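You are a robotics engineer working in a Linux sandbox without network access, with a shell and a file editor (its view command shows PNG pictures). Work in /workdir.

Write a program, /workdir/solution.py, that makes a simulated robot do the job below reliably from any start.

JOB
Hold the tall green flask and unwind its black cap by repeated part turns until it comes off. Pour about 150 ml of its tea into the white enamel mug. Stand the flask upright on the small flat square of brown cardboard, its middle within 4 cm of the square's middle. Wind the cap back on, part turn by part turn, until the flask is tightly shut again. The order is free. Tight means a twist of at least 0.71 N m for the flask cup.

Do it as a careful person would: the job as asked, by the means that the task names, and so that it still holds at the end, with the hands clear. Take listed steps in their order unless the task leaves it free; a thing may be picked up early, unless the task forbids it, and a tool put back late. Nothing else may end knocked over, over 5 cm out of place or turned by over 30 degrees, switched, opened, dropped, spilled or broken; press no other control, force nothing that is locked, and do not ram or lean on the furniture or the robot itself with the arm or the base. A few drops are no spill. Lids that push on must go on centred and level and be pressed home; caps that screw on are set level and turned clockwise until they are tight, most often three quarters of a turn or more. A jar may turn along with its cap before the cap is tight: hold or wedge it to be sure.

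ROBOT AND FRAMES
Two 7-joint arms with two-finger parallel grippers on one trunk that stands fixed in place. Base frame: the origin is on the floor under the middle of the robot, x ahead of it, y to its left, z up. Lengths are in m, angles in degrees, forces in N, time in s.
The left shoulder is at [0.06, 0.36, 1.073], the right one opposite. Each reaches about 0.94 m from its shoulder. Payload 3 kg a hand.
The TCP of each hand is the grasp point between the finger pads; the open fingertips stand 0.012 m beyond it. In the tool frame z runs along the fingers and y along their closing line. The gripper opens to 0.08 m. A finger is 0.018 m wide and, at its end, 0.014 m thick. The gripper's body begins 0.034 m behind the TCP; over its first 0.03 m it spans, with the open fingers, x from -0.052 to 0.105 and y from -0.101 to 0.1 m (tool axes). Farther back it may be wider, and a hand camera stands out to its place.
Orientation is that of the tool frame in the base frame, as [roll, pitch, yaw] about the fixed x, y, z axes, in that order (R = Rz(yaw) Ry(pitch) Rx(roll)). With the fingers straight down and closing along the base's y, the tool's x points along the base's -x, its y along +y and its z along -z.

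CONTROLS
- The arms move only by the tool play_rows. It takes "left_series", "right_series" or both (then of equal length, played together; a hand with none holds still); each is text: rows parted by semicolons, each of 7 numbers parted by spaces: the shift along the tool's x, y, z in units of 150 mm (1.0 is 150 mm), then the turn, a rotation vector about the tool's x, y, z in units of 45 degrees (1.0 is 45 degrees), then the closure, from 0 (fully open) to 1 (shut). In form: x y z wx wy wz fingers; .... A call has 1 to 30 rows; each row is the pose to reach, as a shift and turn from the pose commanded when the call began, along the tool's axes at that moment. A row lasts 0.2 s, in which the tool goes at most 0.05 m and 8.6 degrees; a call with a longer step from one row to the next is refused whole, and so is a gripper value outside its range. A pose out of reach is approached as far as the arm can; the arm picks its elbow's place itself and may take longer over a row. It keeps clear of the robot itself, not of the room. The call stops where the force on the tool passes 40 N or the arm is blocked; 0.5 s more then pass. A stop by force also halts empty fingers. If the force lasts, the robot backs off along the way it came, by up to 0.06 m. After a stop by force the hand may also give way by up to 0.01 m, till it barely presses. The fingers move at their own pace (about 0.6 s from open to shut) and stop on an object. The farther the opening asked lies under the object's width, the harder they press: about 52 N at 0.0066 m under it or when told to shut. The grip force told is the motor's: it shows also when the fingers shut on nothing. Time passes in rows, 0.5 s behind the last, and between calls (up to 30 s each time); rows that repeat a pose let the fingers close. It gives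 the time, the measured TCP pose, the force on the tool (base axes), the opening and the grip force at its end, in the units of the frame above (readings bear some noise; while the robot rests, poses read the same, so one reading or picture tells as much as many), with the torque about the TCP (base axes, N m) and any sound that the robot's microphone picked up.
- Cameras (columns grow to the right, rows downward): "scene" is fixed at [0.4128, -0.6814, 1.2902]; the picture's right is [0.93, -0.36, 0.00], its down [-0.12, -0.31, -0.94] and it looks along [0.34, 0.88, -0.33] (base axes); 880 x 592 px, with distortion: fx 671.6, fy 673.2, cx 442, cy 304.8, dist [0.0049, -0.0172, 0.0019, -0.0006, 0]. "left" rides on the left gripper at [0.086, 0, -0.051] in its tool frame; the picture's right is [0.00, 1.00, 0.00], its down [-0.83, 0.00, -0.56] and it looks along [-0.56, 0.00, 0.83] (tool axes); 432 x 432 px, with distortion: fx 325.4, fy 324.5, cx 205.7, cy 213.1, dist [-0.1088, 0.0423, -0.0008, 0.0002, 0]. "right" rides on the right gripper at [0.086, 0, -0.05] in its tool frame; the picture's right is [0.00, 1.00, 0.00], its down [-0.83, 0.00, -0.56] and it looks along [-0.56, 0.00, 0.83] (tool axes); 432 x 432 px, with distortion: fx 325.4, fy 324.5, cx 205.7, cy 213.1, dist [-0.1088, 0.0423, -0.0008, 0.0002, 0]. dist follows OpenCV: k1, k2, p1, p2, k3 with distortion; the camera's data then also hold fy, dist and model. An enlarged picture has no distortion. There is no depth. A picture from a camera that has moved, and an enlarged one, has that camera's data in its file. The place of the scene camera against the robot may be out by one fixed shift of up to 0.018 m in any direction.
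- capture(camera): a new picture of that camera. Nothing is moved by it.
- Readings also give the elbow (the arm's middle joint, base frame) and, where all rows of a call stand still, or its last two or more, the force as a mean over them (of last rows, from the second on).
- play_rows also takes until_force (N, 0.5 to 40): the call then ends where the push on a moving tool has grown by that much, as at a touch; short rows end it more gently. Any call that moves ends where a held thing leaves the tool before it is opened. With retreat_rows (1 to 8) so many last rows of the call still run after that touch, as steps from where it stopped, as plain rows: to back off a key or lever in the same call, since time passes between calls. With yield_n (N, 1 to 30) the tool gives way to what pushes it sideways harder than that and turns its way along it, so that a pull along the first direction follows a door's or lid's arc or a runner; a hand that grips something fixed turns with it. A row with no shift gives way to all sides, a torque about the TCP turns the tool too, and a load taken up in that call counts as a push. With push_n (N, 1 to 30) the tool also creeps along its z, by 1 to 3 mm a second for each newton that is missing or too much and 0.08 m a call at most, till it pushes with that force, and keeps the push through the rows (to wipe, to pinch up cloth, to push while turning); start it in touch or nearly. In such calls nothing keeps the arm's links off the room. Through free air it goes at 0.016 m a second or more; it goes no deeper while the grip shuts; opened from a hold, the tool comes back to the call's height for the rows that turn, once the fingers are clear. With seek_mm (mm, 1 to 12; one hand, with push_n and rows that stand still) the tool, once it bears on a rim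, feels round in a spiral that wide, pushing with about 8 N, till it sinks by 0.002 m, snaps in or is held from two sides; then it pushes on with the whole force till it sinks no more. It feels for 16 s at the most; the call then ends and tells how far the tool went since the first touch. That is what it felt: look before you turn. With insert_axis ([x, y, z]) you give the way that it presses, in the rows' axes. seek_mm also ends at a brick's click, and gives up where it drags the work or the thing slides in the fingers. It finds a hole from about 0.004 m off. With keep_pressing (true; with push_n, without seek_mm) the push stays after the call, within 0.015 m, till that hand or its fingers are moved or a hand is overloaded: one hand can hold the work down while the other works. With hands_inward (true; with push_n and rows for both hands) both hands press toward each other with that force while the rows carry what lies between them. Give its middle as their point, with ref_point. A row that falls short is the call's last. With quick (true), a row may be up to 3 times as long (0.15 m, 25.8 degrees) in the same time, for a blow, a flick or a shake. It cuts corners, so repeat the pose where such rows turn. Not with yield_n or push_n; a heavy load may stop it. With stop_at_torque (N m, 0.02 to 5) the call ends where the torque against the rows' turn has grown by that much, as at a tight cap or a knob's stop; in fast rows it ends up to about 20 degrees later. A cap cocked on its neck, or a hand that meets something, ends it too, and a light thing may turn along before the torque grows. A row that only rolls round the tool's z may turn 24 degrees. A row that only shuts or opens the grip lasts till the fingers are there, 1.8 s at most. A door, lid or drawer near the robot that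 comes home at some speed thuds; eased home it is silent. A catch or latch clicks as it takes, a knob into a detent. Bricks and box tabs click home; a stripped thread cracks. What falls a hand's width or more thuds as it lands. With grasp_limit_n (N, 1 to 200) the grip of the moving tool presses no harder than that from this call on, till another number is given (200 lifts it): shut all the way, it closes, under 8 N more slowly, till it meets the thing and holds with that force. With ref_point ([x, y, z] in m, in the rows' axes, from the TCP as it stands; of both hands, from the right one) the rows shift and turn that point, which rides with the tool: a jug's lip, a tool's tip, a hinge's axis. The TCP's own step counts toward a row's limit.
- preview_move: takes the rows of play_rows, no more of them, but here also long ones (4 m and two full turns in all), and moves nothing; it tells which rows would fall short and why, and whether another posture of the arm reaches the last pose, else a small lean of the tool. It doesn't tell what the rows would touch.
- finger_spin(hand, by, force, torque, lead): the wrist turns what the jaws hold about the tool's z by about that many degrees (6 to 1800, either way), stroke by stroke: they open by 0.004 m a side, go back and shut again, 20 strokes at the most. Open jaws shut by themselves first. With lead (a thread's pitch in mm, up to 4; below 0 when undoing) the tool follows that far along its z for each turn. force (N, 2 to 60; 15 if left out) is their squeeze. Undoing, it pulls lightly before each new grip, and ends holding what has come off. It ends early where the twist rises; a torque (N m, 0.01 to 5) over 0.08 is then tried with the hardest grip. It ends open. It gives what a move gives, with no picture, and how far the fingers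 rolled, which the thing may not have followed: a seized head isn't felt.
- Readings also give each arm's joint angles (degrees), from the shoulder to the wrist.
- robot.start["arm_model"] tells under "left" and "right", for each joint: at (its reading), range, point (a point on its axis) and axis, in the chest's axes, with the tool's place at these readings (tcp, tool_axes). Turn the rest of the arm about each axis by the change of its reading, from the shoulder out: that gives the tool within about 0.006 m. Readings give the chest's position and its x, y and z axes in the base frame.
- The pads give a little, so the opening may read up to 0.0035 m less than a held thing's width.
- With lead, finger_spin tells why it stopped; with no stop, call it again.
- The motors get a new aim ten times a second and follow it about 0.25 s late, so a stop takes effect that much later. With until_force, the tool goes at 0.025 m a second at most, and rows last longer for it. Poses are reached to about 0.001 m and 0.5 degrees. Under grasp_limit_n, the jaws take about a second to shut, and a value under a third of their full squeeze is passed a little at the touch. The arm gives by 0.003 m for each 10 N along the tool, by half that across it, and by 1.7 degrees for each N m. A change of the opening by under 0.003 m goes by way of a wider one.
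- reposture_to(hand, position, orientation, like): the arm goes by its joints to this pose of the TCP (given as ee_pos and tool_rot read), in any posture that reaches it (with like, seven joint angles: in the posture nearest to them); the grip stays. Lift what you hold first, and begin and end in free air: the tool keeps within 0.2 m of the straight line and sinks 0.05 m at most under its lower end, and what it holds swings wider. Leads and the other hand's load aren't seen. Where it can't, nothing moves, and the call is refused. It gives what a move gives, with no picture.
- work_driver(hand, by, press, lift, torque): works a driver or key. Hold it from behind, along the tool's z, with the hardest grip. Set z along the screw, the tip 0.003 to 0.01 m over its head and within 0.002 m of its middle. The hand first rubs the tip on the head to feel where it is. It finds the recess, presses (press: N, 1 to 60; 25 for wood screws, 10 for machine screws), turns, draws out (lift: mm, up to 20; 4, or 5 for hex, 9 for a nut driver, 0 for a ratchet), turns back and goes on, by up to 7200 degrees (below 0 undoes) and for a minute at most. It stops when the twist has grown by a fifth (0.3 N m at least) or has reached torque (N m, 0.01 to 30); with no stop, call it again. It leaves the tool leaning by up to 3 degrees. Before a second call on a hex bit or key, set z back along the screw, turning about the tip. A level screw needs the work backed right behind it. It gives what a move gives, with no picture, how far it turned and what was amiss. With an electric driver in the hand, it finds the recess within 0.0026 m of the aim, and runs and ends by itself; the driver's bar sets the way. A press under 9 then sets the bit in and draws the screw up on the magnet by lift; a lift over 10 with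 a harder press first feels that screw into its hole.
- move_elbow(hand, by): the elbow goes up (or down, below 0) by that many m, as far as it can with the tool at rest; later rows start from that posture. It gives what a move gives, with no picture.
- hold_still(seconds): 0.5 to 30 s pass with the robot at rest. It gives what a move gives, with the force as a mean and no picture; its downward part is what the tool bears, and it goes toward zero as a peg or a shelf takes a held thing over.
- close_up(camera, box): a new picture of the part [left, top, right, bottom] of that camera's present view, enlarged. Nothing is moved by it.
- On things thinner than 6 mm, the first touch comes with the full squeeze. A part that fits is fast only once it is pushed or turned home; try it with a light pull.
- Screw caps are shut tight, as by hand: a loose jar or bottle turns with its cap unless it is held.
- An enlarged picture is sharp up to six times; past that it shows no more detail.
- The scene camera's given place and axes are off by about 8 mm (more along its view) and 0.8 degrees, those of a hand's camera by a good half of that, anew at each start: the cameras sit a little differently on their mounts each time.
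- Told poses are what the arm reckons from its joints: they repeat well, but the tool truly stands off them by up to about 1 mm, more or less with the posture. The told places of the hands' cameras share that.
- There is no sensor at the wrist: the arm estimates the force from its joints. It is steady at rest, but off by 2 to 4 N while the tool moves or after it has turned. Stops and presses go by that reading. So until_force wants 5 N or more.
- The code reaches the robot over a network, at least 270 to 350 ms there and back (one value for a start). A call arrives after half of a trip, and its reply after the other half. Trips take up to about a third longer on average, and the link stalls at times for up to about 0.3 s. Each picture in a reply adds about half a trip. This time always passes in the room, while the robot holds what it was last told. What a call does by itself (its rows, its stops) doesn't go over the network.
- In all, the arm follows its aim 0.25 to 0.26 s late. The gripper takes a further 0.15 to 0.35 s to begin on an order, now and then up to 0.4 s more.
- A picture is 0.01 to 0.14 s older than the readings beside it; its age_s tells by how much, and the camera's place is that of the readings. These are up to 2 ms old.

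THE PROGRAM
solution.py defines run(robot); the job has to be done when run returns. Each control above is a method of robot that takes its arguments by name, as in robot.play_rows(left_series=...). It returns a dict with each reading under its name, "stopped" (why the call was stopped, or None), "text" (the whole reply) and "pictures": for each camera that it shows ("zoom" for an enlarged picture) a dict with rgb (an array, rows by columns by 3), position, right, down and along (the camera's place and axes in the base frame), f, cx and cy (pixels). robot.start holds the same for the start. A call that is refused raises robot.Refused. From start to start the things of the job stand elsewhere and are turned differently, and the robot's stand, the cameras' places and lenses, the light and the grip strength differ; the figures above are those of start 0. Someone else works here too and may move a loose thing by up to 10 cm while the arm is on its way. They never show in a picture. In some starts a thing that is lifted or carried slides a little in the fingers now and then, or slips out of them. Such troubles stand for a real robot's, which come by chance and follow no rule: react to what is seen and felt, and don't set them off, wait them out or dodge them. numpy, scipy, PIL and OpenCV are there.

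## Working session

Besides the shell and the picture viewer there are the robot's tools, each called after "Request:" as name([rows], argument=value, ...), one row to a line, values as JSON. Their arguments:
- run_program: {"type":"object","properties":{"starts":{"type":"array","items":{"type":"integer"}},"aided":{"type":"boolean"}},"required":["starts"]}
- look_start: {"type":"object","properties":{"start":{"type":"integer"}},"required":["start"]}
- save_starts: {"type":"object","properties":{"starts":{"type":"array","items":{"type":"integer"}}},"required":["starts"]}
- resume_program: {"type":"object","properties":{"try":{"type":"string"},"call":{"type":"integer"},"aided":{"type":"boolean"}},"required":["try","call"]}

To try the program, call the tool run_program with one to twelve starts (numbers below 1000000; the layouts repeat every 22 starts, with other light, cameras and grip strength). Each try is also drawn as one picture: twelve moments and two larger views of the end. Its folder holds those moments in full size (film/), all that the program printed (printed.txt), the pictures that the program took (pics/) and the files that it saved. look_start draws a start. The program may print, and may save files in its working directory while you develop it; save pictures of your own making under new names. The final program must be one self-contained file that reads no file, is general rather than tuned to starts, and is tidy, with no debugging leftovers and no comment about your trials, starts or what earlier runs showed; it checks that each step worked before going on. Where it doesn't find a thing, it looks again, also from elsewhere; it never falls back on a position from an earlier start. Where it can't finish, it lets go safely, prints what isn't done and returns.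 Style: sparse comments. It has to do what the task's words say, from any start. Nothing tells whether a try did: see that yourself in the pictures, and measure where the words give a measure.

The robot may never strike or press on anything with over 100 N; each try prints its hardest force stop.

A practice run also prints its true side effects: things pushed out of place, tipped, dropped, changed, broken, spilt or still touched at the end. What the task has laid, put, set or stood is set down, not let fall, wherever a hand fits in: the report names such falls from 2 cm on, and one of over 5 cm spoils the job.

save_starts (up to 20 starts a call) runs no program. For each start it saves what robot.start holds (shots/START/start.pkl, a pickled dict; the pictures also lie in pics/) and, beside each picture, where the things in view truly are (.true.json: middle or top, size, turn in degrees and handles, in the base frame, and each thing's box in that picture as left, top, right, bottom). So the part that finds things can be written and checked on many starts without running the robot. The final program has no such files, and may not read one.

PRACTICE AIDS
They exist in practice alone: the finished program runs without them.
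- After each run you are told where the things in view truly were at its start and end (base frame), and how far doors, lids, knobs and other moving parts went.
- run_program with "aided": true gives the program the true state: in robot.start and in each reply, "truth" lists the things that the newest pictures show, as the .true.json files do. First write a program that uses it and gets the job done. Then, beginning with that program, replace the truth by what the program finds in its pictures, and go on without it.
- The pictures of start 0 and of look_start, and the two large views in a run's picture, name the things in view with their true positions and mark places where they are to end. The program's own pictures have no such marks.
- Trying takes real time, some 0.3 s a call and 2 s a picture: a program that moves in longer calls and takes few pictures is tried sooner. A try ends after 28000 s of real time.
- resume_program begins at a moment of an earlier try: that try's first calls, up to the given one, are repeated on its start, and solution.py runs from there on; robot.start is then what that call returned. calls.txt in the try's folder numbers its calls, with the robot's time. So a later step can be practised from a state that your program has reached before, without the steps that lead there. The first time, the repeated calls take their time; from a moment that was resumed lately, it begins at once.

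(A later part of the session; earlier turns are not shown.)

View /workdir/runs/046_start374515/film.png

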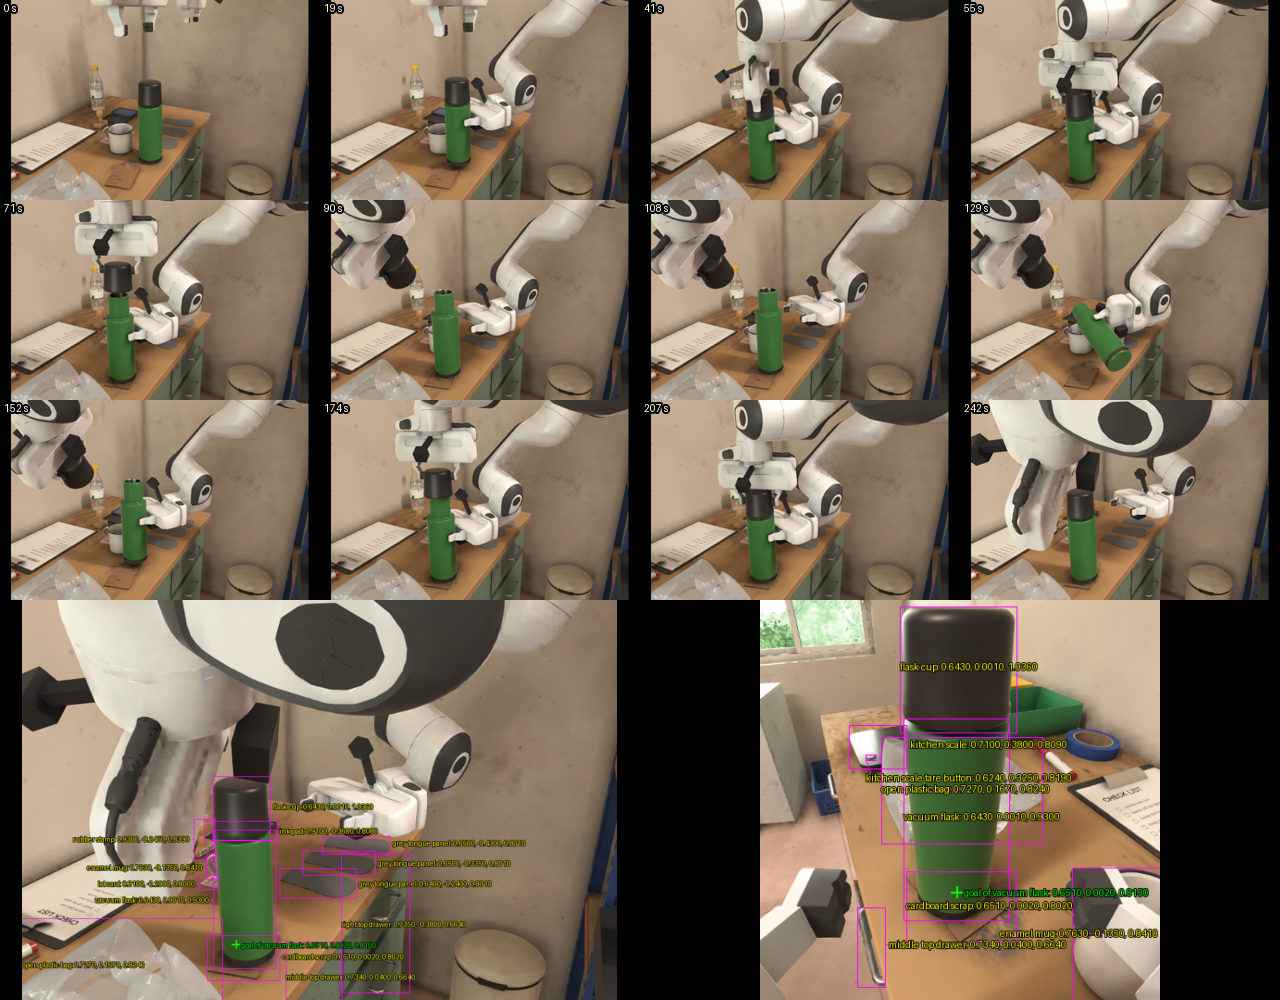

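```bash
cd /workdir; ls runs/046_start144536; cut -c1-200 runs/046_start144536/calls.txt | sed -n 25,65p; cat dev/t34.py; python3 dev/t34.py 046 2>&1 | tail -30
```

```text
calls.txt
film
film.png
pics
printed.txt
solution.py
25 38.2 s play_rows
26 40.9 s play_rows
27 43.0 s play_rows
28 45.5 s play_rows
29 46.7 s play_rows
30 50.9 s play_rows
31 52.7 s play_rows
32 54.3 s play_rows
33 55.6 s play_rows
34 56.8 s play_rows
35 58.6 s play_rows
36 59.7 s play_rows
37 62.0 s reposture_to
38 62.4 s capture
39 63.0 s capture
40 64.4 s play_rows
41 66.8 s play_rows
42 67.9 s play_rows
43 68.3 s capture
44 71.9 s play_rows
45 73.2 s play_rows
46 75.8 s play_rows
47 77.7 s play_rows
48 79.0 s play_rows
49 83.0 s play_rows
50 84.2 s play_rows
51 88.5 s play_rows
52 89.8 s play_rows
53 93.8 s play_rows
54 95.0 s play_rows
55 98.9 s play_rows
56 99.2 s capture
57 101.5 s play_rows
58 101.8 s capture
59 105.8 s play_rows
60 106.1 s close_up
61 107.8 s play_rows
62 108.1 s capture
63 109.9 s play_rows
64 110.3 s capture
65 111.9 s play_rows
from vision import *
from ld import *
from t30 import mounts
import sys
run=sys.argv[1];s=int(run.split('start')[1])
M=mounts(run)
rim=np.r_[load(s%22)[1]['enamel mug']['centre'][:2],0.879];true=rim.copy()
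names=sorted(os.path.basename(p)[:-4] for p in glob.glob(f'/workdir/runs/{run}/pics/*zoom.png'))
for i,n in enumerate(names):
    v=View(pic(f'{run}/{n}'),M['left'][0])
    if i<2:
        rim=fit_rim(v,spot_mug([v],rim,0.03),0.002);print((rim-true)*1000);continue
    r=fit_rim(v,rim);t=tea_volume(v,r);print(n[:3],None if t is None else round(t),end=' | ')
Traceback (most recent call last):
  File "/workdir/dev/t34.py", line 5, in <module>
    run=sys.argv[1];s=int(run.split('start')[1])
                          ~~~~~~~~~~~~~~~~~~^^^
IndexError: list index out of range
```

Request:
run_program(starts=[292561,952906,46901,682538,463172,640817,308478,706380,810075,946088,53032])

```text
start 292561: the program ran to its end; ended at 203 s after 129 calls; force stops 0; side effects: none; picture: runs/047_start292561/film.png
truly, at the start (base frame, m): vacuum flask middle [0.749, -0.032, 0.926], turned -79.0 degrees; enamel mug middle [0.763, -0.185, 0.841], turned 0.0 degrees; cardboard scrap middle [0.624, -0.145, 0.802], turned 42.0 degrees; flask cup middle [0.749, -0.032, 1.032], turned -80.0 degrees; kitchen scale tare button middle [0.624, 0.275, 0.819], slid to -0.0 (shut 0.0, open 0.002); open plastic bag middle [0.727, 0.117, 0.824]
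truly, at the end (base frame, m): vacuum flask middle [0.617, -0.153, 0.93], turned -98.0 degrees; enamel mug middle [0.763, -0.185, 0.841], turned 0.0 degrees; cardboard scrap middle [0.627, -0.146, 0.802], turned 42.0 degrees; flask cup middle [0.617, -0.153, 1.036], turned -51.0 degrees; grey tongue panel middle [0.649, -0.29, 0.801], its own corners [[0.72, -0.316, 0.801], [0.72, -0.264, 0.801], [0.591, -0.256, 0.801], [0.591, -0.324, 0.801]], 100% lying open; grey tongue panel middle [0.65, -0.385, 0.801], its own corners [[0.722, -0.404, 0.801], [0.717, -0.352, 0.801], [0.588, -0.358, 0.801], [0.595, -0.425, 0.801]], 100% lying open; lot card middle [0.81, -0.25, 0.8], turned -90.0 degrees; kitchen scale tare button middle [0.624, 0.275, 0.819], slid to -0.0 (shut 0.0, open 0.002); open plastic bag middle [0.727, 0.117, 0.824]; right top drawer middle [0.735, -0.43, 0.664], slid to 0.0 (shut 0.0, open 0.33); rubber stamp middle [0.93, -0.295, 0.839], turned -90.0 degrees; kitchen scale middle [0.71, 0.33, 0.809], turned -90.0 degrees; ink pad middle [0.91, -0.41, 0.808], turned 0.0 degrees
truly, parts that move: kitchen scale tare button slides from 0 (shut) to 2 (open) mm: -0 at the start, -0 to -0 on the way, -0 at the end; middle top drawer slides from 0 (shut) to 330 (open) mm: 0 at the start, 0 to 0 on the way, 0 at the end; right top drawer slides from 0 (shut) to 330 (open) mm: 0 at the start, 0 to 0 on the way, 0 at the end
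The mug holds about 152 ml.

start 952906: the program ran to its end; ended at 203 s after 130 calls; force stops 0; side effects: none; picture: runs/047_start952906/film.png
truly, at the start (base frame, m): vacuum flask middle [0.574, -0.466, 0.926], turned -151.0 degrees; enamel mug middle [0.515, -0.564, 0.841], turned -45.0 degrees; cardboard scrap middle [0.45, -0.411, 0.802], turned 144.0 degrees; flask cup middle [0.574, -0.466, 1.032], turned -151.0 degrees
truly, at the end (base frame, m): vacuum flask middle [0.446, -0.412, 0.93], turned -126.0 degrees; enamel mug middle [0.515, -0.564, 0.841], turned -45.0 degrees; cardboard scrap middle [0.452, -0.414, 0.802], turned 144.0 degrees; flask cup middle [0.446, -0.412, 1.036], turned -79.0 degrees; grey tongue panel middle [0.36, -0.558, 0.801], its own corners [[0.392, -0.626, 0.801], [0.429, -0.59, 0.801], [0.343, -0.493, 0.801], [0.295, -0.54, 0.801]], 100% lying open; grey tongue panel middle [0.293, -0.625, 0.801], its own corners [[0.332, -0.69, 0.801], [0.364, -0.649, 0.801], [0.269, -0.562, 0.801], [0.227, -0.614, 0.801]], 100% lying open; lot card middle [0.502, -0.643, 0.8], turned -135.0 degrees; grey tongue panel middle [0.226, -0.693, 0.801], its own corners [[0.271, -0.753, 0.801], [0.299, -0.709, 0.801], [0.195, -0.633, 0.801], [0.159, -0.689, 0.801]], 100% lying open; rubber stamp middle [0.555, -0.76, 0.839], turned -135.0 degrees; ink pad middle [0.46, -0.827, 0.808], turned -45.0 degrees; right top drawer middle [0.322, -0.718, 0.664], slid to 0.0 (shut 0.0, open 0.33); middle top drawer middle [0.618, -0.42, 0.664], slid to 0.0 (shut 0.0, open 0.33); open plastic bag middle [0.703, -0.325, 0.824]
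truly, parts that move: middle top drawer slides from 0 (shut) to 330 (open) mm: 0 at the start, 0 to 0 on the way, 0 at the end; right top drawer slides from 0 (shut) to 330 (open) mm: 0 at the start, 0 to 0 on the way, 0 at the end; kitchen scale tare button slides from 0 (shut) to 2 (open) mm: -0 at the start, -0 to -0 on the way, -0 at the end
The mug holds about 152 ml.

start 46901: the program ran to its end; ended at 214 s after 137 calls; force stops 0; side effects: none; picture: runs/047_start46901/film.png
truly, at the start (base frame, m): vacuum flask middle [0.608, -0.135, 0.926], turned -72.0 degrees; enamel mug middle [0.763, -0.135, 0.841], turned 0.0 degrees; cardboard scrap middle [0.695, 0.013, 0.802], turned -166.0 degrees; flask cup middle [0.608, -0.135, 1.032], turned -72.0 degrees
truly, at the end (base frame, m): vacuum flask middle [0.695, 0.013, 0.93], turned -64.0 degrees; enamel mug middle [0.763, -0.135, 0.841], turned 0.0 degrees; cardboard scrap middle [0.697, 0.014, 0.802], turned -166.0 degrees; flask cup middle [0.695, 0.013, 1.036], turned -18.0 degrees; grey tongue panel middle [0.649, -0.24, 0.801], its own corners [[0.72, -0.266, 0.801], [0.72, -0.214, 0.801], [0.591, -0.206, 0.801], [0.591, -0.274, 0.801]], 100% lying open; lot card middle [0.81, -0.2, 0.8], turned -90.0 degrees; grey tongue panel middle [0.65, -0.335, 0.801], its own corners [[0.722, -0.354, 0.801], [0.717, -0.302, 0.801], [0.588, -0.308, 0.801], [0.595, -0.375, 0.801]], 100% lying open; open plastic bag middle [0.727, 0.167, 0.824]; kitchen scale tare button middle [0.624, 0.325, 0.819], slid to -0.0 (shut 0.0, open 0.002); grey tongue panel middle [0.65, -0.43, 0.801], its own corners [[0.724, -0.441, 0.801], [0.713, -0.39, 0.801], [0.585, -0.41, 0.801], [0.599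, -0.475, 0.801]], 100% lying open; rubber stamp middle [0.93, -0.245, 0.839], turned -90.0 degrees; kitchen scale middle [0.71, 0.38, 0.809], turned -90.0 degrees; ink pad middle [0.91, -0.36, 0.808], turned 0.0 degrees; clipboard middle [1.02, -0.04, 0.809], turned 0.0 degrees
truly, parts that move: middle top drawer slides from 0 (shut) to 330 (open) mm: 0 at the start, 0 to 0 on the way, 0 at the end; kitchen scale tare button slides from 0 (shut) to 2 (open) mm: -0 at the start, -0 to -0 on the way, -0 at the end
The mug holds about 150 ml.

start 682538: the program ran to its end; ended at 194 s after 130 calls; force stops 0; side effects: none; picture: runs/047_start682538/film.png
truly, at the start (base frame, m): vacuum flask middle [0.779, -0.022, 0.926], turned -38.0 degrees; enamel mug middle [0.813, -0.135, 0.841], turned 0.0 degrees; cardboard scrap middle [0.654, -0.049, 0.802], turned -16.0 degrees; flask cup middle [0.779, -0.022, 1.032], turned -38.0 degrees
truly, at the end (base frame, m): vacuum flask middle [0.651, -0.05, 0.93], turned -40.0 degrees; enamel mug middle [0.813, -0.135, 0.841], turned 0.0 degrees; cardboard scrap middle [0.653, -0.038, 0.802], turned -14.0 degrees; flask cup middle [0.651, -0.05, 1.036], turned 15.0 degrees; grey tongue panel middle [0.699, -0.24, 0.801], its own corners [[0.77, -0.266, 0.801], [0.77, -0.214, 0.801], [0.641, -0.206, 0.801], [0.641, -0.274, 0.801]], 100% lying open; grey tongue panel middle [0.7, -0.335, 0.801], its own corners [[0.772, -0.354, 0.801], [0.767, -0.302, 0.801], [0.638, -0.308, 0.801], [0.645, -0.375, 0.801]], 100% lying open; grey tongue panel middle [0.7, -0.43, 0.801], its own corners [[0.774, -0.441, 0.801], [0.763, -0.39, 0.801], [0.635, -0.41, 0.801], [0.649, -0.475, 0.801]],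 100% lying open; lot card middle [0.86, -0.2, 0.8], turned -90.0 degrees; kitchen scale tare button middle [0.674, 0.325, 0.819], slid to -0.0 (shut 0.0, open 0.002); open plastic bag middle [0.777, 0.167, 0.824]; right top drawer middle [0.785, -0.38, 0.664], slid to 0.0 (shut 0.0, open 0.33); middle top drawer middle [0.784, 0.04, 0.664], slid to 0.0 (shut 0.0, open 0.33)
truly, parts that move: middle top drawer slides from 0 (shut) to 330 (open) mm: 0 at the start, 0 to 0 on the way, 0 at the end; right top drawer slides from 0 (shut) to 330 (open) mm: 0 at the start, 0 to 0 on the way, 0 at the end; kitchen scale tare button slides from 0 (shut) to 2 (open) mm: -0 at the start, -0 to -0 on the way, -0 at the end
The mug holds about 159 ml.

start 463172: the program ran to its end; ended at 201 s after 132 calls; force stops 0; side effects: none; picture: runs/047_start463172/film.png
truly, at the start (base frame, m): vacuum flask middle [0.9, -0.005, 0.926], turned 133.0 degrees; enamel mug middle [0.863, -0.135, 0.841], turned 0.0 degrees; cardboard scrap middle [0.771, -0.019, 0.802], turned 145.0 degrees; flask cup middle [0.9, -0.005, 1.032], turned 133.0 degrees; grey tongue panel middle [0.749, -0.24, 0.801], its own corners [[0.82, -0.266, 0.801], [0.82, -0.214, 0.801], [0.691, -0.206, 0.801], [0.691, -0.274, 0.801]], 100% lying open; grey tongue panel middle [0.75, -0.335, 0.801], its own corners [[0.822, -0.354, 0.801], [0.817, -0.302, 0.801], [0.688, -0.308, 0.801], [0.695, -0.375, 0.801]], 100% lying open
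truly, at the end (base frame, m): vacuum flask middle [0.771, -0.02, 0.93], turned 143.0 degrees; enamel mug middle [0.863, -0.135, 0.841], turned 0.0 degrees; cardboard scrap middle [0.773, -0.019, 0.802], turned 144.0 degrees; flask cup middle [0.771, -0.02, 1.036], turned -170.0 degrees; grey tongue panel middle [0.749, -0.24, 0.801], its own corners [[0.82, -0.266, 0.801], [0.82, -0.214, 0.801], [0.691, -0.206, 0.801], [0.691, -0.274, 0.801]], 100% lying open; grey tongue panel middle [0.75, -0.335, 0.801], its own corners [[0.822, -0.354, 0.801], [0.817, -0.302, 0.801], [0.688, -0.308, 0.801], [0.695, -0.375, 0.801]], 100% lying open; lot card middle [0.91, -0.2, 0.8], turned -90.0 degrees; grey tongue panel middle [0.75, -0.43, 0.801], its own corners [[0.824, -0.441, 0.801], [0.813, -0.39, 0.801], [0.685, -0.41, 0.801], [0.699, -0.475, 0.801]], 100% lying open; kitchen scale tare button middle [0.724, 0.325, 0.819], slid to -0.0 (shut 0.0, open 0.002); open plastic bag middle [0.827, 0.167, 0.824]; rubber stamp middle [1.03, -0.245, 0.839], turned -90.0 degrees; middle top drawer middle [0.834, 0.04, 0.664], slid to 0.0 (shut 0.0, open 0.33); kitchen scale middle [0.81, 0.38, 0.809], turned -90.0 degrees; right top drawer middle [0.835, -0.38, 0.664], slid to 0.0 (shut 0.0, open 0.33); ink pad middle [1.01, -0.36, 0.808], turned 0.0 degrees
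truly, parts that move: middle top drawer slides from 0 (shut) to 330 (open) mm: 0 at the start, 0 to 0 on the way, 0 at the end; right top drawer slides from 0 (shut) to 330 (open) mm: 0 at the start, 0 to 0 on the way, 0 at the end; kitchen scale tare button slides from 0 (shut) to 2 (open) mm: -0 at the start, -0 to -0 on the way, -0 at the end
The mug holds about 154 ml.

start 640817: the program ran to its end; ended at 220 s after 139 calls; force stops 0; side effects: none; picture: runs/047_start640817/film.png
truly, at the start (base frame, m): vacuum flask middle [0.633, -0.114, 0.926], turned 175.0 degrees; enamel mug middle [0.813, -0.135, 0.841], turned 0.0 degrees; cardboard scrap middle [0.858, -0.018, 0.802], turned 8.0 degrees; flask cup middle [0.633, -0.114, 1.032], turned 175.0 degrees
truly, at the end (base frame, m): vacuum flask middle [0.857, -0.02, 0.93], turned 172.0 degrees; enamel mug middle [0.813, -0.135, 0.841], turned 0.0 degrees; cardboard scrap middle [0.858, -0.018, 0.802], turned 7.0 degrees; flask cup middle [0.857, -0.02, 1.036], turned -144.0 degrees; lot card middle [0.86, -0.2, 0.8], turned -90.0 degrees; grey tongue panel middle [0.699, -0.24, 0.801], its own corners [[0.77, -0.266, 0.801], [0.77, -0.214, 0.801], [0.641, -0.206, 0.801], [0.641, -0.274, 0.801]], 100% lying open; grey tongue panel middle [0.7, -0.335, 0.801], its own corners [[0.772, -0.354, 0.801], [0.767, -0.302, 0.801], [0.638, -0.308, 0.801], [0.645, -0.375, 0.801]], 100% lying open; rubber stamp middle [0.98, -0.245, 0.839], turned -90.0 degrees; open plastic bag middle [0.777, 0.167, 0.824]; grey tongue panel middle [0.7, -0.43, 0.801], its own corners [[0.774, -0.441, 0.801], [0.763, -0.39, 0.801], [0.635, -0.41, 0.801], [0.649, -0.475, 0.801]], 100% lying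 open; ink pad middle [0.96, -0.36, 0.808], turned 0.0 degrees; kitchen scale tare button middle [0.674, 0.325, 0.819], slid to -0.0 (shut 0.0, open 0.002); kitchen scale middle [0.76, 0.38, 0.809], turned -90.0 degrees; clipboard middle [1.07, -0.04, 0.809], turned 0.0 degrees; marker pen middle [1.0, 0.2, 0.809], turned 80.0 degrees
truly, parts that move: right top drawer slides from 0 (shut) to 330 (open) mm: 0 at the start, 0 to 0 on the way, 0 at the end; middle top drawer slides from 0 (shut) to 330 (open) mm: 0 at the start, 0 to 0 on the way, 0 at the end; kitchen scale tare button slides from 0 (shut) to 2 (open) mm: -0 at the start, -0 to -0 on the way, -0 at the end
The mug holds about 154 ml.

start 308478: the program ran to its end; ended at 206 s after 138 calls; force stops 0; side effects: none; picture: runs/047_start308478/film.png
truly, at the start (base frame, m): vacuum flask middle [0.881, -0.02, 0.926], turned -69.0 degrees; enamel mug middle [0.813, -0.135, 0.841], turned 0.0 degrees; cardboard scrap middle [0.711, -0.002, 0.802], turned 74.0 degrees; kitchen scale tare button middle [0.674, 0.325, 0.819], slid to -0.0 (shut 0.0, open 0.002); grey tongue panel middle [0.699, -0.24, 0.801], its own corners [[0.77, -0.266, 0.801], [0.77, -0.214, 0.801], [0.641, -0.206, 0.801], [0.641, -0.274, 0.801]], 100% lying open
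truly, at the end (base frame, m): vacuum flask middle [0.712, -0.005, 0.93], turned -66.0 degrees; enamel mug middle [0.813, -0.135, 0.841], turned 0.0 degrees; cardboard scrap middle [0.71, 0.001, 0.802], turned 73.0 degrees; flask cup middle [0.712, -0.005, 1.036], turned -21.0 degrees; grey tongue panel middle [0.699, -0.24, 0.801], its own corners [[0.77, -0.266, 0.801], [0.77, -0.214, 0.801], [0.641, -0.206, 0.801], [0.641, -0.274, 0.801]], 100% lying open; grey tongue panel middle [0.7, -0.335, 0.801], its own corners [[0.772, -0.354, 0.801], [0.767, -0.302, 0.801], [0.638, -0.308, 0.801], [0.645, -0.375, 0.801]], 100% lying open; lot card middle [0.86, -0.2, 0.8], turned -90.0 degrees; grey tongue panel middle [0.7, -0.43, 0.801], its own corners [[0.774, -0.441, 0.801], [0.763, -0.39, 0.801], [0.635, -0.41, 0.801], [0.649, -0.475, 0.801]], 100% lying open; kitchen scale tare button middle [0.674, 0.325, 0.819], slid to -0.0 (shut 0.0, open 0.002); open plastic bag middle [0.777, 0.167, 0.824]; rubber stamp middle [0.98, -0.245, 0.839], turned -90.0 degrees; middle top drawer middle [0.784, 0.04, 0.664], slid to 0.0 (shut 0.0, open 0.33); kitchen scale middle [0.76, 0.38, 0.809], turned -90.0 degrees; right top drawer middle [0.785, -0.38, 0.664], slid to 0.0 (shut 0.0, open 0.33); ink pad middle [0.96, -0.36, 0.808], turned 0.0 degrees
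truly, parts that move: kitchen scale tare button slides from 0 (shut) to 2 (open) mm: -0 at the start, -0 to -0 on the way, -0 at the end; middle top drawer slides from 0 (shut) to 330 (open) mm: 0 at the start, 0 to 0 on the way, 0 at the end; right top drawer slides from 0 (shut) to 330 (open) mm: 0 at the start, 0 to 0 on the way, 0 at the end
The mug holds about 152 ml.

start 706380: the program ran to its end; ended at 338 s after 206 calls; force stops 0; side effects: none; picture: runs/047_start706380/film.png
truly, at the start (base frame, m): vacuum flask middle [0.775, -0.006, 0.926], turned -35.0 degrees; enamel mug middle [0.763, -0.135, 0.841], turned 0.0 degrees; cardboard scrap middle [0.596, -0.115, 0.802], turned 151.0 degrees; flask cup middle [0.775, -0.006, 1.032], turned -36.0 degrees; open plastic bag middle [0.727, 0.167, 0.824]; kitchen scale tare button middle [0.624, 0.325, 0.819], slid to -0.0 (shut 0.0, open 0.002); kitchen scale middle [0.71, 0.38, 0.809], turned -90.0 degrees; grey tongue panel middle [0.65, -0.335, 0.801], its own corners [[0.722, -0.354, 0.801], [0.717, -0.302, 0.801], [0.588, -0.308, 0.801], [0.595, -0.375, 0.801]], 100% lying open; grey tongue panel middle [0.649, -0.24, 0.801], its own corners [[0.72, -0.266, 0.801], [0.72, -0.214, 0.801], [0.591, -0.206, 0.801], [0.591, -0.274, 0.801]], 100% lying open; grey tongue panel middle [0.65, -0.43, 0.801], its own corners [[0.724, -0.441, 0.801], [0.713, -0.39, 0.801], [0.585, -0.41, 0.801], [0.599, -0.475, 0.801]], 100% lying open
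truly, at the end (base frame, m): vacuum flask middle [0.597, -0.122, 0.93], turned -39.0 degrees; enamel mug middle [0.763, -0.135, 0.841], turned 0.0 degrees; cardboard scrap middle [0.603, -0.112, 0.802], turned 151.0 degrees; grey tongue panel middle [0.649, -0.24, 0.801], its own corners [[0.72, -0.266, 0.801], [0.72, -0.214, 0.801], [0.591, -0.206, 0.801], [0.591, -0.274, 0.801]], 100% lying open; grey tongue panel middle [0.65, -0.335, 0.801], its own corners [[0.722, -0.354, 0.801], [0.717, -0.302, 0.801], [0.588, -0.308, 0.801], [0.595, -0.375, 0.801]], 100% lying open; grey tongue panel middle [0.65, -0.43, 0.801], its own corners [[0.724, -0.441, 0.801], [0.713, -0.39, 0.801], [0.585, -0.41, 0.801], [0.599, -0.475, 0.801]], 100% lying open; lot card middle [0.81, -0.2, 0.8], turned -90.0 degrees; kitchen scale tare button middle [0.624, 0.325, 0.819], slid to -0.0 (shut 0.0, open 0.002); open plastic bag middle [0.727, 0.167, 0.824]; right top drawer middle [0.735, -0.38, 0.664], slid to 0.0 (shut 0.0, open 0.33); rubber stamp middle [0.93, -0.245, 0.839], turned -90.0 degrees
truly, parts that move: kitchen scale tare button slides from 0 (shut) to 2 (open) mm: -0 at the start, -0 to -0 on the way, -0 at the end; middle top drawer slides from 0 (shut) to 330 (open) mm: 0 at the start, 0 to 0 on the way, 0 at the end; right top drawer slides from 0 (shut) to 330 (open) mm: 0 at the start, 0 to 0 on the way, 0 at the end
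fetch_cap: the cap is not to be seen
fetch_cap: the cap is not to be seen
fetch_cap: the cap is not to be seen
fetch_cap: the cap is not to be seen
The mug holds about 157 ml.
Not done: the flask is not tightly shut.

start 810075: the program ran to its end; ended at 321 s after 205 calls; force stops 0; side effects: flask/cap on the floor; flask/cap was dropped, not set down; picture: runs/047_start810075/film.png
truly, at the start (base frame, m): vacuum flask middle [0.812, 0.014, 0.926], turned 161.0 degrees; enamel mug middle [0.813, -0.135, 0.841], turned 0.0 degrees; cardboard scrap middle [0.652, -0.106, 0.802], turned -2.0 degrees; flask cup middle [0.812, 0.014, 1.032], turned 161.0 degrees; kitchen scale tare button middle [0.674, 0.325, 0.819], slid to -0.0 (shut 0.0, open 0.002)
truly, at the end (base frame, m): vacuum flask middle [0.65, -0.107, 0.93], turned 161.0 degrees; enamel mug middle [0.813, -0.135, 0.841], turned 0.0 degrees; cardboard scrap middle [0.659, -0.111, 0.802], turned -2.0 degrees; grey tongue panel middle [0.699, -0.24, 0.801], its own corners [[0.77, -0.266, 0.801], [0.77, -0.214, 0.801], [0.641, -0.206, 0.801], [0.641, -0.274, 0.801]], 100% lying open; grey tongue panel middle [0.7, -0.335, 0.801], its own corners [[0.772, -0.354, 0.801], [0.767, -0.302, 0.801], [0.638, -0.308, 0.801], [0.645, -0.375, 0.801]], 100% lying open; grey tongue panel middle [0.7, -0.43, 0.801], its own corners [[0.774, -0.441, 0.801], [0.763, -0.39, 0.801], [0.635, -0.41, 0.801], [0.649, -0.475, 0.801]], 100% lying open; lot card middle [0.86, -0.2, 0.8], turned -90.0 degrees; kitchen scale tare button middle [0.674, 0.325, 0.819], slid to -0.0 (shut 0.0, open 0.002); open plastic bag middle [0.777, 0.167, 0.824]; right top drawer middle [0.785, -0.38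, 0.664], slid to 0.0 (shut 0.0, open 0.33); rubber stamp middle [0.98, -0.245, 0.839], turned -90.0 degrees
truly, parts that move: kitchen scale tare button slides from 0 (shut) to 2 (open) mm: -0 at the start, -0 to -0 on the way, -0 at the end; middle top drawer slides from 0 (shut) to 330 (open) mm: 0 at the start, 0 to 0 on the way, 0 at the end; right top drawer slides from 0 (shut) to 330 (open) mm: 0 at the start, 0 to 0 on the way, 0 at the end
pour: the left arm stopped short (stopped in row 1 (left hand): the held thing left the tool; the commanded pose is now the measured one)
fetch_cap: the cap is not to be seen
fetch_cap: the cap is not to be seen
fetch_cap: the cap is not to be seen
fetch_cap: the cap is not to be seen
The mug holds about 152 ml.
Not done: the flask is not tightly shut.

start 946088: the program ran to its end; ended at 207 s after 135 calls; force stops 0; side effects: none; picture: runs/047_start946088/film.png
truly, at the start (base frame, m): vacuum flask middle [0.843, 0.012, 0.926], turned -85.0 degrees; enamel mug middle [0.863, -0.085, 0.841], turned 0.0 degrees; cardboard scrap middle [0.708, -0.076, 0.802], turned -62.0 degrees; flask cup middle [0.843, 0.012, 1.032], turned -85.0 degrees
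truly, at the end (base frame, m): vacuum flask middle [0.705, -0.08, 0.93], turned -86.0 degrees; enamel mug middle [0.863, -0.085, 0.841], turned 0.0 degrees; cardboard scrap middle [0.709, -0.077, 0.802], turned -62.0 degrees; flask cup middle [0.705, -0.08, 1.036], turned -44.0 degrees; grey tongue panel middle [0.749, -0.19, 0.801], its own corners [[0.82, -0.216, 0.801], [0.82, -0.164, 0.801], [0.691, -0.156, 0.801], [0.691, -0.224, 0.801]], 100% lying open; grey tongue panel middle [0.75, -0.285, 0.801], its own corners [[0.822, -0.304, 0.801], [0.817, -0.252, 0.801], [0.688, -0.258, 0.801], [0.695, -0.325, 0.801]], 100% lying open; lot card middle [0.91, -0.15, 0.8], turned -90.0 degrees; open plastic bag middle [0.827, 0.217, 0.824]; kitchen scale tare button middle [0.724, 0.375, 0.819], slid to -0.0 (shut 0.0, open 0.002); right top drawer middle [0.835, -0.33, 0.664], slid to 0.0 (shut 0.0, open 0.33)
truly, parts that move: middle top drawer slides from 0 (shut) to 330 (open) mm: 0 at the start, 0 to 0 on the way, 0 at the end; right top drawer slides from 0 (shut) to 330 (open) mm: 0 at the start, 0 to 0 on the way, 0 at the end; kitchen scale tare button slides from 0 (shut) to 2 (open) mm: -0 at the start, -0 to -0 on the way, -0 at the end
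The mug holds about 150 ml.

start 53032: the program ran to its end; ended at 203 s after 132 calls; force stops 0; side effects: none; picture: runs/047_start53032/film.png
truly, at the start (base frame, m): vacuum flask middle [0.729, -0.058, 0.926], turned -15.0 degrees; enamel mug middle [0.763, -0.185, 0.841], turned 0.0 degrees; cardboard scrap middle [0.591, -0.118, 0.802], turned -116.0 degrees; flask cup middle [0.729, -0.058, 1.032], turned -15.0 degrees
truly, at the end (base frame, m): vacuum flask middle [0.59, -0.123, 0.93], turned -18.0 degrees; enamel mug middle [0.763, -0.185, 0.841], turned 0.0 degrees; cardboard scrap middle [0.591, -0.116, 0.802], turned -116.0 degrees; flask cup middle [0.59, -0.123, 1.036], turned 31.0 degrees; grey tongue panel middle [0.649, -0.29, 0.801], its own corners [[0.72, -0.316, 0.801], [0.72, -0.264, 0.801], [0.591, -0.256, 0.801], [0.591, -0.324, 0.801]], 100% lying open; grey tongue panel middle [0.65, -0.385, 0.801], its own corners [[0.722, -0.404, 0.801], [0.717, -0.352, 0.801], [0.588, -0.358, 0.801], [0.595, -0.425, 0.801]], 100% lying open; grey tongue panel middle [0.65, -0.48, 0.801], its own corners [[0.724, -0.491, 0.801], [0.713, -0.44, 0.801], [0.585, -0.46, 0.801], [0.599, -0.525, 0.801]], 100% lying open; lot card middle [0.81, -0.25, 0.8], turned -90.0 degrees; kitchen scale tare button middle [0.624, 0.275, 0.819], slid to -0.0 (shut 0.0, open 0.002); open plastic bag middle [0.727, 0.117, 0.824]; right top drawer middle [0.735, -0.43, 0.664], slid to 0.0 (shut 0.0, open 0.33); rubber stamp middle [0.93, -0.295, 0.839], turned -90.0 degrees
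truly, parts that move: middle top drawer slides from 0 (shut) to 330 (open) mm: 0 at the start, 0 to 0 on the way, 0 at the end; right top drawer slides from 0 (shut) to 330 (open) mm: 0 at the start, 0 to 0 on the way, 0 at the end; kitchen scale tare button slides from 0 (shut) to 2 (open) mm: -0 at the start, -0 to -0 on the way, -0 at the end
The mug holds about 150 ml.
```

View /workdir/runs/047_start706380/film.png

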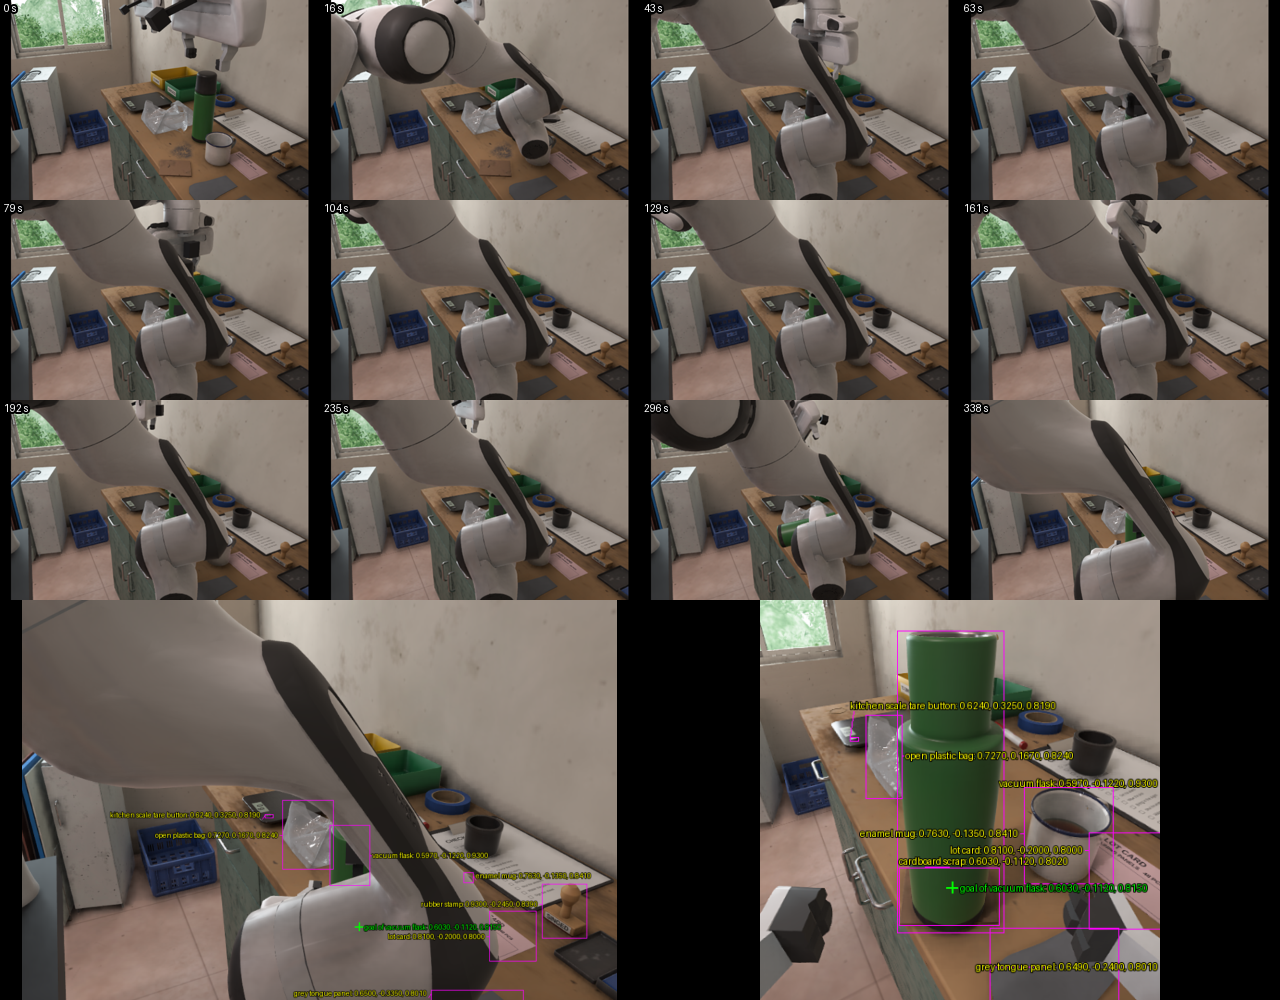

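View /workdir/runs/047_start810075/film.png

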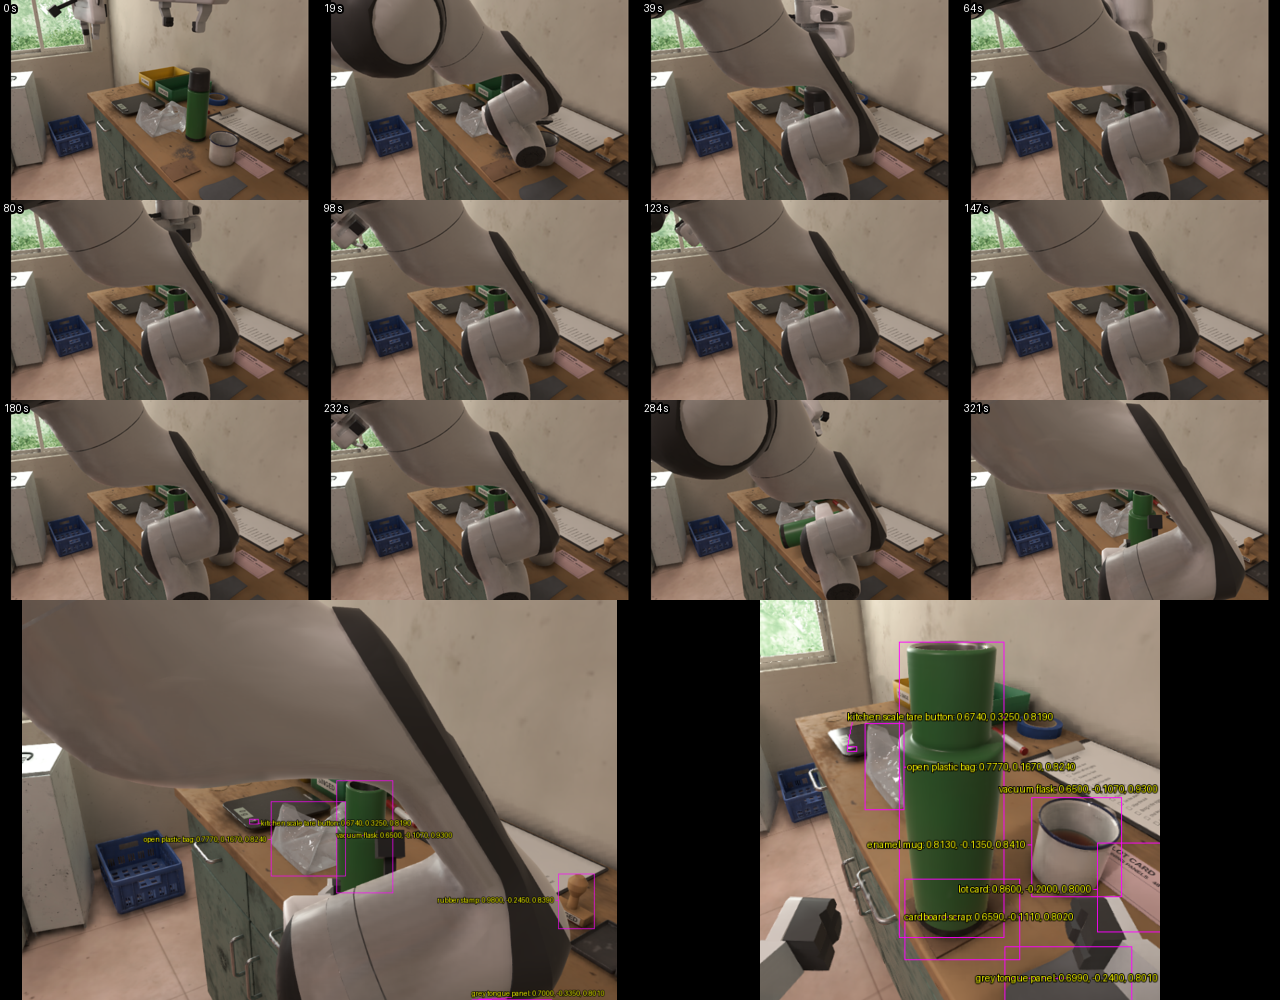

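```bash
cd /workdir; for s in 706380 810075; do echo $s; sed -n 20,70p runs/047_start$s/calls.txt | tr '\n' ';'; echo; ls runs/047_start$s/pics | grep png | tr '\n' ' '; echo; done; cat dev/devlog.py
```

```text
706380
20 27.4 s capture;21 29.2 s play_rows;22 29.6 s capture;23 31.4 s play_rows;24 31.9 s capture;25 33.7 s play_rows;26 34.1 s capture;27 37.4 s play_rows;28 37.8 s capture;29 43.5 s play_rows;30 44.8 s play_rows;31 47.5 s play_rows;32 49.4 s play_rows;33 51.9 s play_rows;34 53.2 s play_rows;35 57.3 s play_rows;36 58.6 s play_rows;37 63.0 s play_rows;38 64.2 s play_rows;39 68.5 s play_rows;40 69.7 s play_rows;41 73.9 s play_rows;42 75.3 s play_rows;43 79.2 s play_rows;44 79.6 s capture;45 82.5 s play_rows;46 84.1 s play_rows;47 85.1 s play_rows;48 87.7 s reposture_to;49 88.1 s capture;50 90.4 s play_rows;51 90.7 s capture;52 92.9 s play_rows;53 93.2 s capture;54 96.6 s play_rows;55 97.0 s capture;56 99.3 s play_rows;57 99.8 s capture;58 100.4 s close_up;59 103.9 s play_rows;60 104.3 s close_up;61 107.9 s play_rows;62 108.2 s capture;63 108.8 s close_up;64 114.1 s play_rows;65 114.4 s close_up;66 121.9 s play_rows;67 122.3 s capture;68 123.0 s close_up;69 127.0 s play_rows;70 127.3 s close_up;
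000_left.png 000_right.png 000_scene.png 002_right.png 005_right.png 008_right.png 011_right.png 012_right.png 015_right.png 017_right.png 020_right.png 022_right.png 024_right.png 027_right.png 029_right.png 031_right.png 034_right.png 057_right.png 063_right.png 066_left.png 068_left.png 071_left.png 073_left.png 074_zoom.png 077_zoom.png 079_left.png 080_zoom.png 083_zoom.png 086_left.png 087_zoom.png 089_zoom.png 093_right.png 095_left.png 098_left.png 100_left.png 102_left.png 103_zoom.png 106_zoom.png 109_left.png 110_zoom.png 112_zoom.png 117_left.png 118_zoom.png 120_zoom.png 124_right.png 126_left.png 128_left.png 130_left.png 133_left.png 134_zoom.png 136_zoom.png 138_left.png 139_zoom.png 142_zoom.png 145_left.png 146_zoom.png 149_zoom.png 152_right.png 154_left.png 156_left.png 159_left.png 161_left.png 162_zoom.png 164_zoom.png 166_left.png 167_zoom.png 170_zoom.png 173_left.png 174_zoom.png 177_zoom.png 180_right.png 182_zoom.png 185_right.png 187_right.png 189_zoom.png 191_right.png 192_zoom.png 194_zoom.png 196_zoom.png 198_zoom.png 201_zoom.png 203_zoom.png 205_zoom.png 207_zoom.png 209_zoom.png 211_zoom.png 213_zoom.png 215_zoom.png 217_zoom.png 219_zoom.png 222_zoom.png 224_zoom.png 226_zoom.png 228_zoom.png 230_left.png 231_right.png 233_right.png 235_right.png 241_right.png 242_left.png 
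810075
20 25.3 s capture;21 27.0 s play_rows;22 27.3 s capture;23 29.0 s play_rows;24 29.3 s capture;25 32.6 s play_rows;26 33.6 s play_rows;27 33.9 s capture;28 39.4 s play_rows;29 40.6 s play_rows;30 43.2 s play_rows;31 45.2 s play_rows;32 47.8 s play_rows;33 49.0 s play_rows;34 52.9 s play_rows;35 54.1 s play_rows;36 58.1 s play_rows;37 59.3 s play_rows;38 63.5 s play_rows;39 64.7 s play_rows;40 68.7 s play_rows;41 69.9 s play_rows;42 73.7 s play_rows;43 74.0 s capture;44 76.2 s play_rows;45 76.5 s capture;46 78.0 s play_rows;47 79.5 s play_rows;48 80.5 s play_rows;49 83.2 s reposture_to;50 83.5 s capture;51 84.8 s play_rows;52 85.1 s capture;53 87.1 s play_rows;54 87.4 s capture;55 90.6 s play_rows;56 90.9 s capture;57 93.1 s play_rows;58 93.4 s capture;59 93.9 s close_up;60 97.7 s play_rows;61 98.0 s close_up;62 101.3 s play_rows;63 101.6 s capture;64 102.1 s close_up;65 107.8 s play_rows;66 108.1 s close_up;67 115.5 s play_rows;68 116.7 s play_rows;69 117.0 s capture;70 117.5 s close_up;
000_left.png 000_right.png 000_scene.png 002_right.png 005_right.png 007_right.png 011_right.png 012_right.png 014_right.png 017_right.png 019_right.png 021_right.png 024_right.png 026_right.png 028_right.png 032_right.png 055_right.png 057_right.png 063_right.png 066_left.png 068_left.png 071_left.png 073_left.png 074_zoom.png 077_zoom.png 079_left.png 080_zoom.png 083_zoom.png 087_left.png 088_zoom.png 091_zoom.png 094_right.png 097_left.png 099_left.png 101_left.png 104_left.png 105_zoom.png 107_zoom.png 110_left.png 111_zoom.png 113_zoom.png 117_left.png 118_zoom.png 120_zoom.png 124_right.png 126_left.png 128_left.png 131_left.png 133_left.png 134_zoom.png 136_zoom.png 139_left.png 140_zoom.png 142_zoom.png 146_left.png 147_zoom.png 149_zoom.png 153_right.png 155_left.png 157_left.png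 159_left.png 161_left.png 162_zoom.png 165_zoom.png 167_left.png 168_zoom.png 170_zoom.png 174_left.png 175_zoom.png 177_zoom.png 180_right.png 183_zoom.png 185_right.png 187_right.png 188_zoom.png 190_right.png 191_zoom.png 193_zoom.png 195_zoom.png 197_zoom.png 200_zoom.png 202_zoom.png 204_zoom.png 206_zoom.png 208_zoom.png 210_zoom.png 212_zoom.png 214_zoom.png 216_zoom.png 218_zoom.png 220_zoom.png 223_zoom.png 225_zoom.png 227_left.png 228_right.png 230_right.png 232_right.png 238_right.png 239_left.png 


import time as _time, traceback as _tb
np.set_printoptions(precision=4, suppress=True, linewidth=220)
def note(*a):
    print('##', *[round(float(v), 4) if isinstance(v, (float, np.floating)) else v for v in a])
class Logged:
    def __init__(s, robot):
        s.robot, s.start, s.Refused, s.n, s.true, s.now = robot, robot.start, robot.Refused, 0, {}, dict(robot.start)
        s.truth(robot.start)
    def truth(s, r):
        for t in r.get('truth') or []:
            if 'yaw' not in t: continue
            v = (t['centre'], t['yaw'], t.get('tilt'))
            if s.true.get(t['name']) != v:
                s.true[t['name']] = v; extra = ''
                h = {'vacuum flask': 'right', 'flask cup': 'left'}.get(t['name'])
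                if h and s.now[h + '_gripper_force'] > 3:
                    R = Rotation.from_euler('xyz', s.now[h + '_tool_rot'], degrees=True).as_matrix()
                    extra = 'inhand %s' % ((np.array(t['centre']) - s.now[h + '_ee_pos']) @ R * 1000).round(1)
                print('      TRUE', t['name'], *v, extra)
    def __getattr__(s, name):
        def call(**kw):
            s.n += 1
            try: r = getattr(s.robot, name)(**kw)
            except s.Refused as e:
                print(s.n, name, 'REFUSED', e); raise
            s.now.update(r)
            hs = [h for h in ('left', 'right') if h + '_series' in kw or kw.get('hand') == h]
            o = {k: v for k, v in kw.items() if 'series' not in k and k not in ('position', 'orientation', 'like', 'hand')}
            line = '%d %s %s' % (s.n, name[:7], o or '')
            for h in hs:
                line += ' %s t%.1f %s %s F%s T%s gap %.4f %.0f q%s' % (h[0].upper(), r['time'], r[h + '_ee_pos'], r[h + '_tool_rot'], r[h + '_wrist_force'], r[h + '_ft_torque'], r[h + '_finger_gap'], r[h + '_gripper_force'], [round(v) for v in r[h + '_joint angles']])
            if hs == ['left'] and r['right_gripper_force'] > 3: line += ' | R F%s T%s %.4f' % (r['right_wrist_force'], r['right_ft_torque'], r['right_finger_gap'])
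            print(line.replace(', ', ','))
            if r['stopped']: print('      STOPPED', r['stopped'])
            if hs:
                x = [l for l in r['text'].split('\n') if l and not l.startswith(('left_', 'right_', 'chest', 'time:', 'truth')) and 'joints allow a turn' not in l and 'stops so far' not in l]
                if x: print('      TEXT', ' | '.join(x)[:500])
            s.truth(r)
            return r
        return call
_run = run
def run(robot):
    import warnings; warnings.filterwarnings('ignore')
    try: _run(Logged(robot))
    except Exception: print(_tb.format_exc())
    print(' ' * 3000)
```

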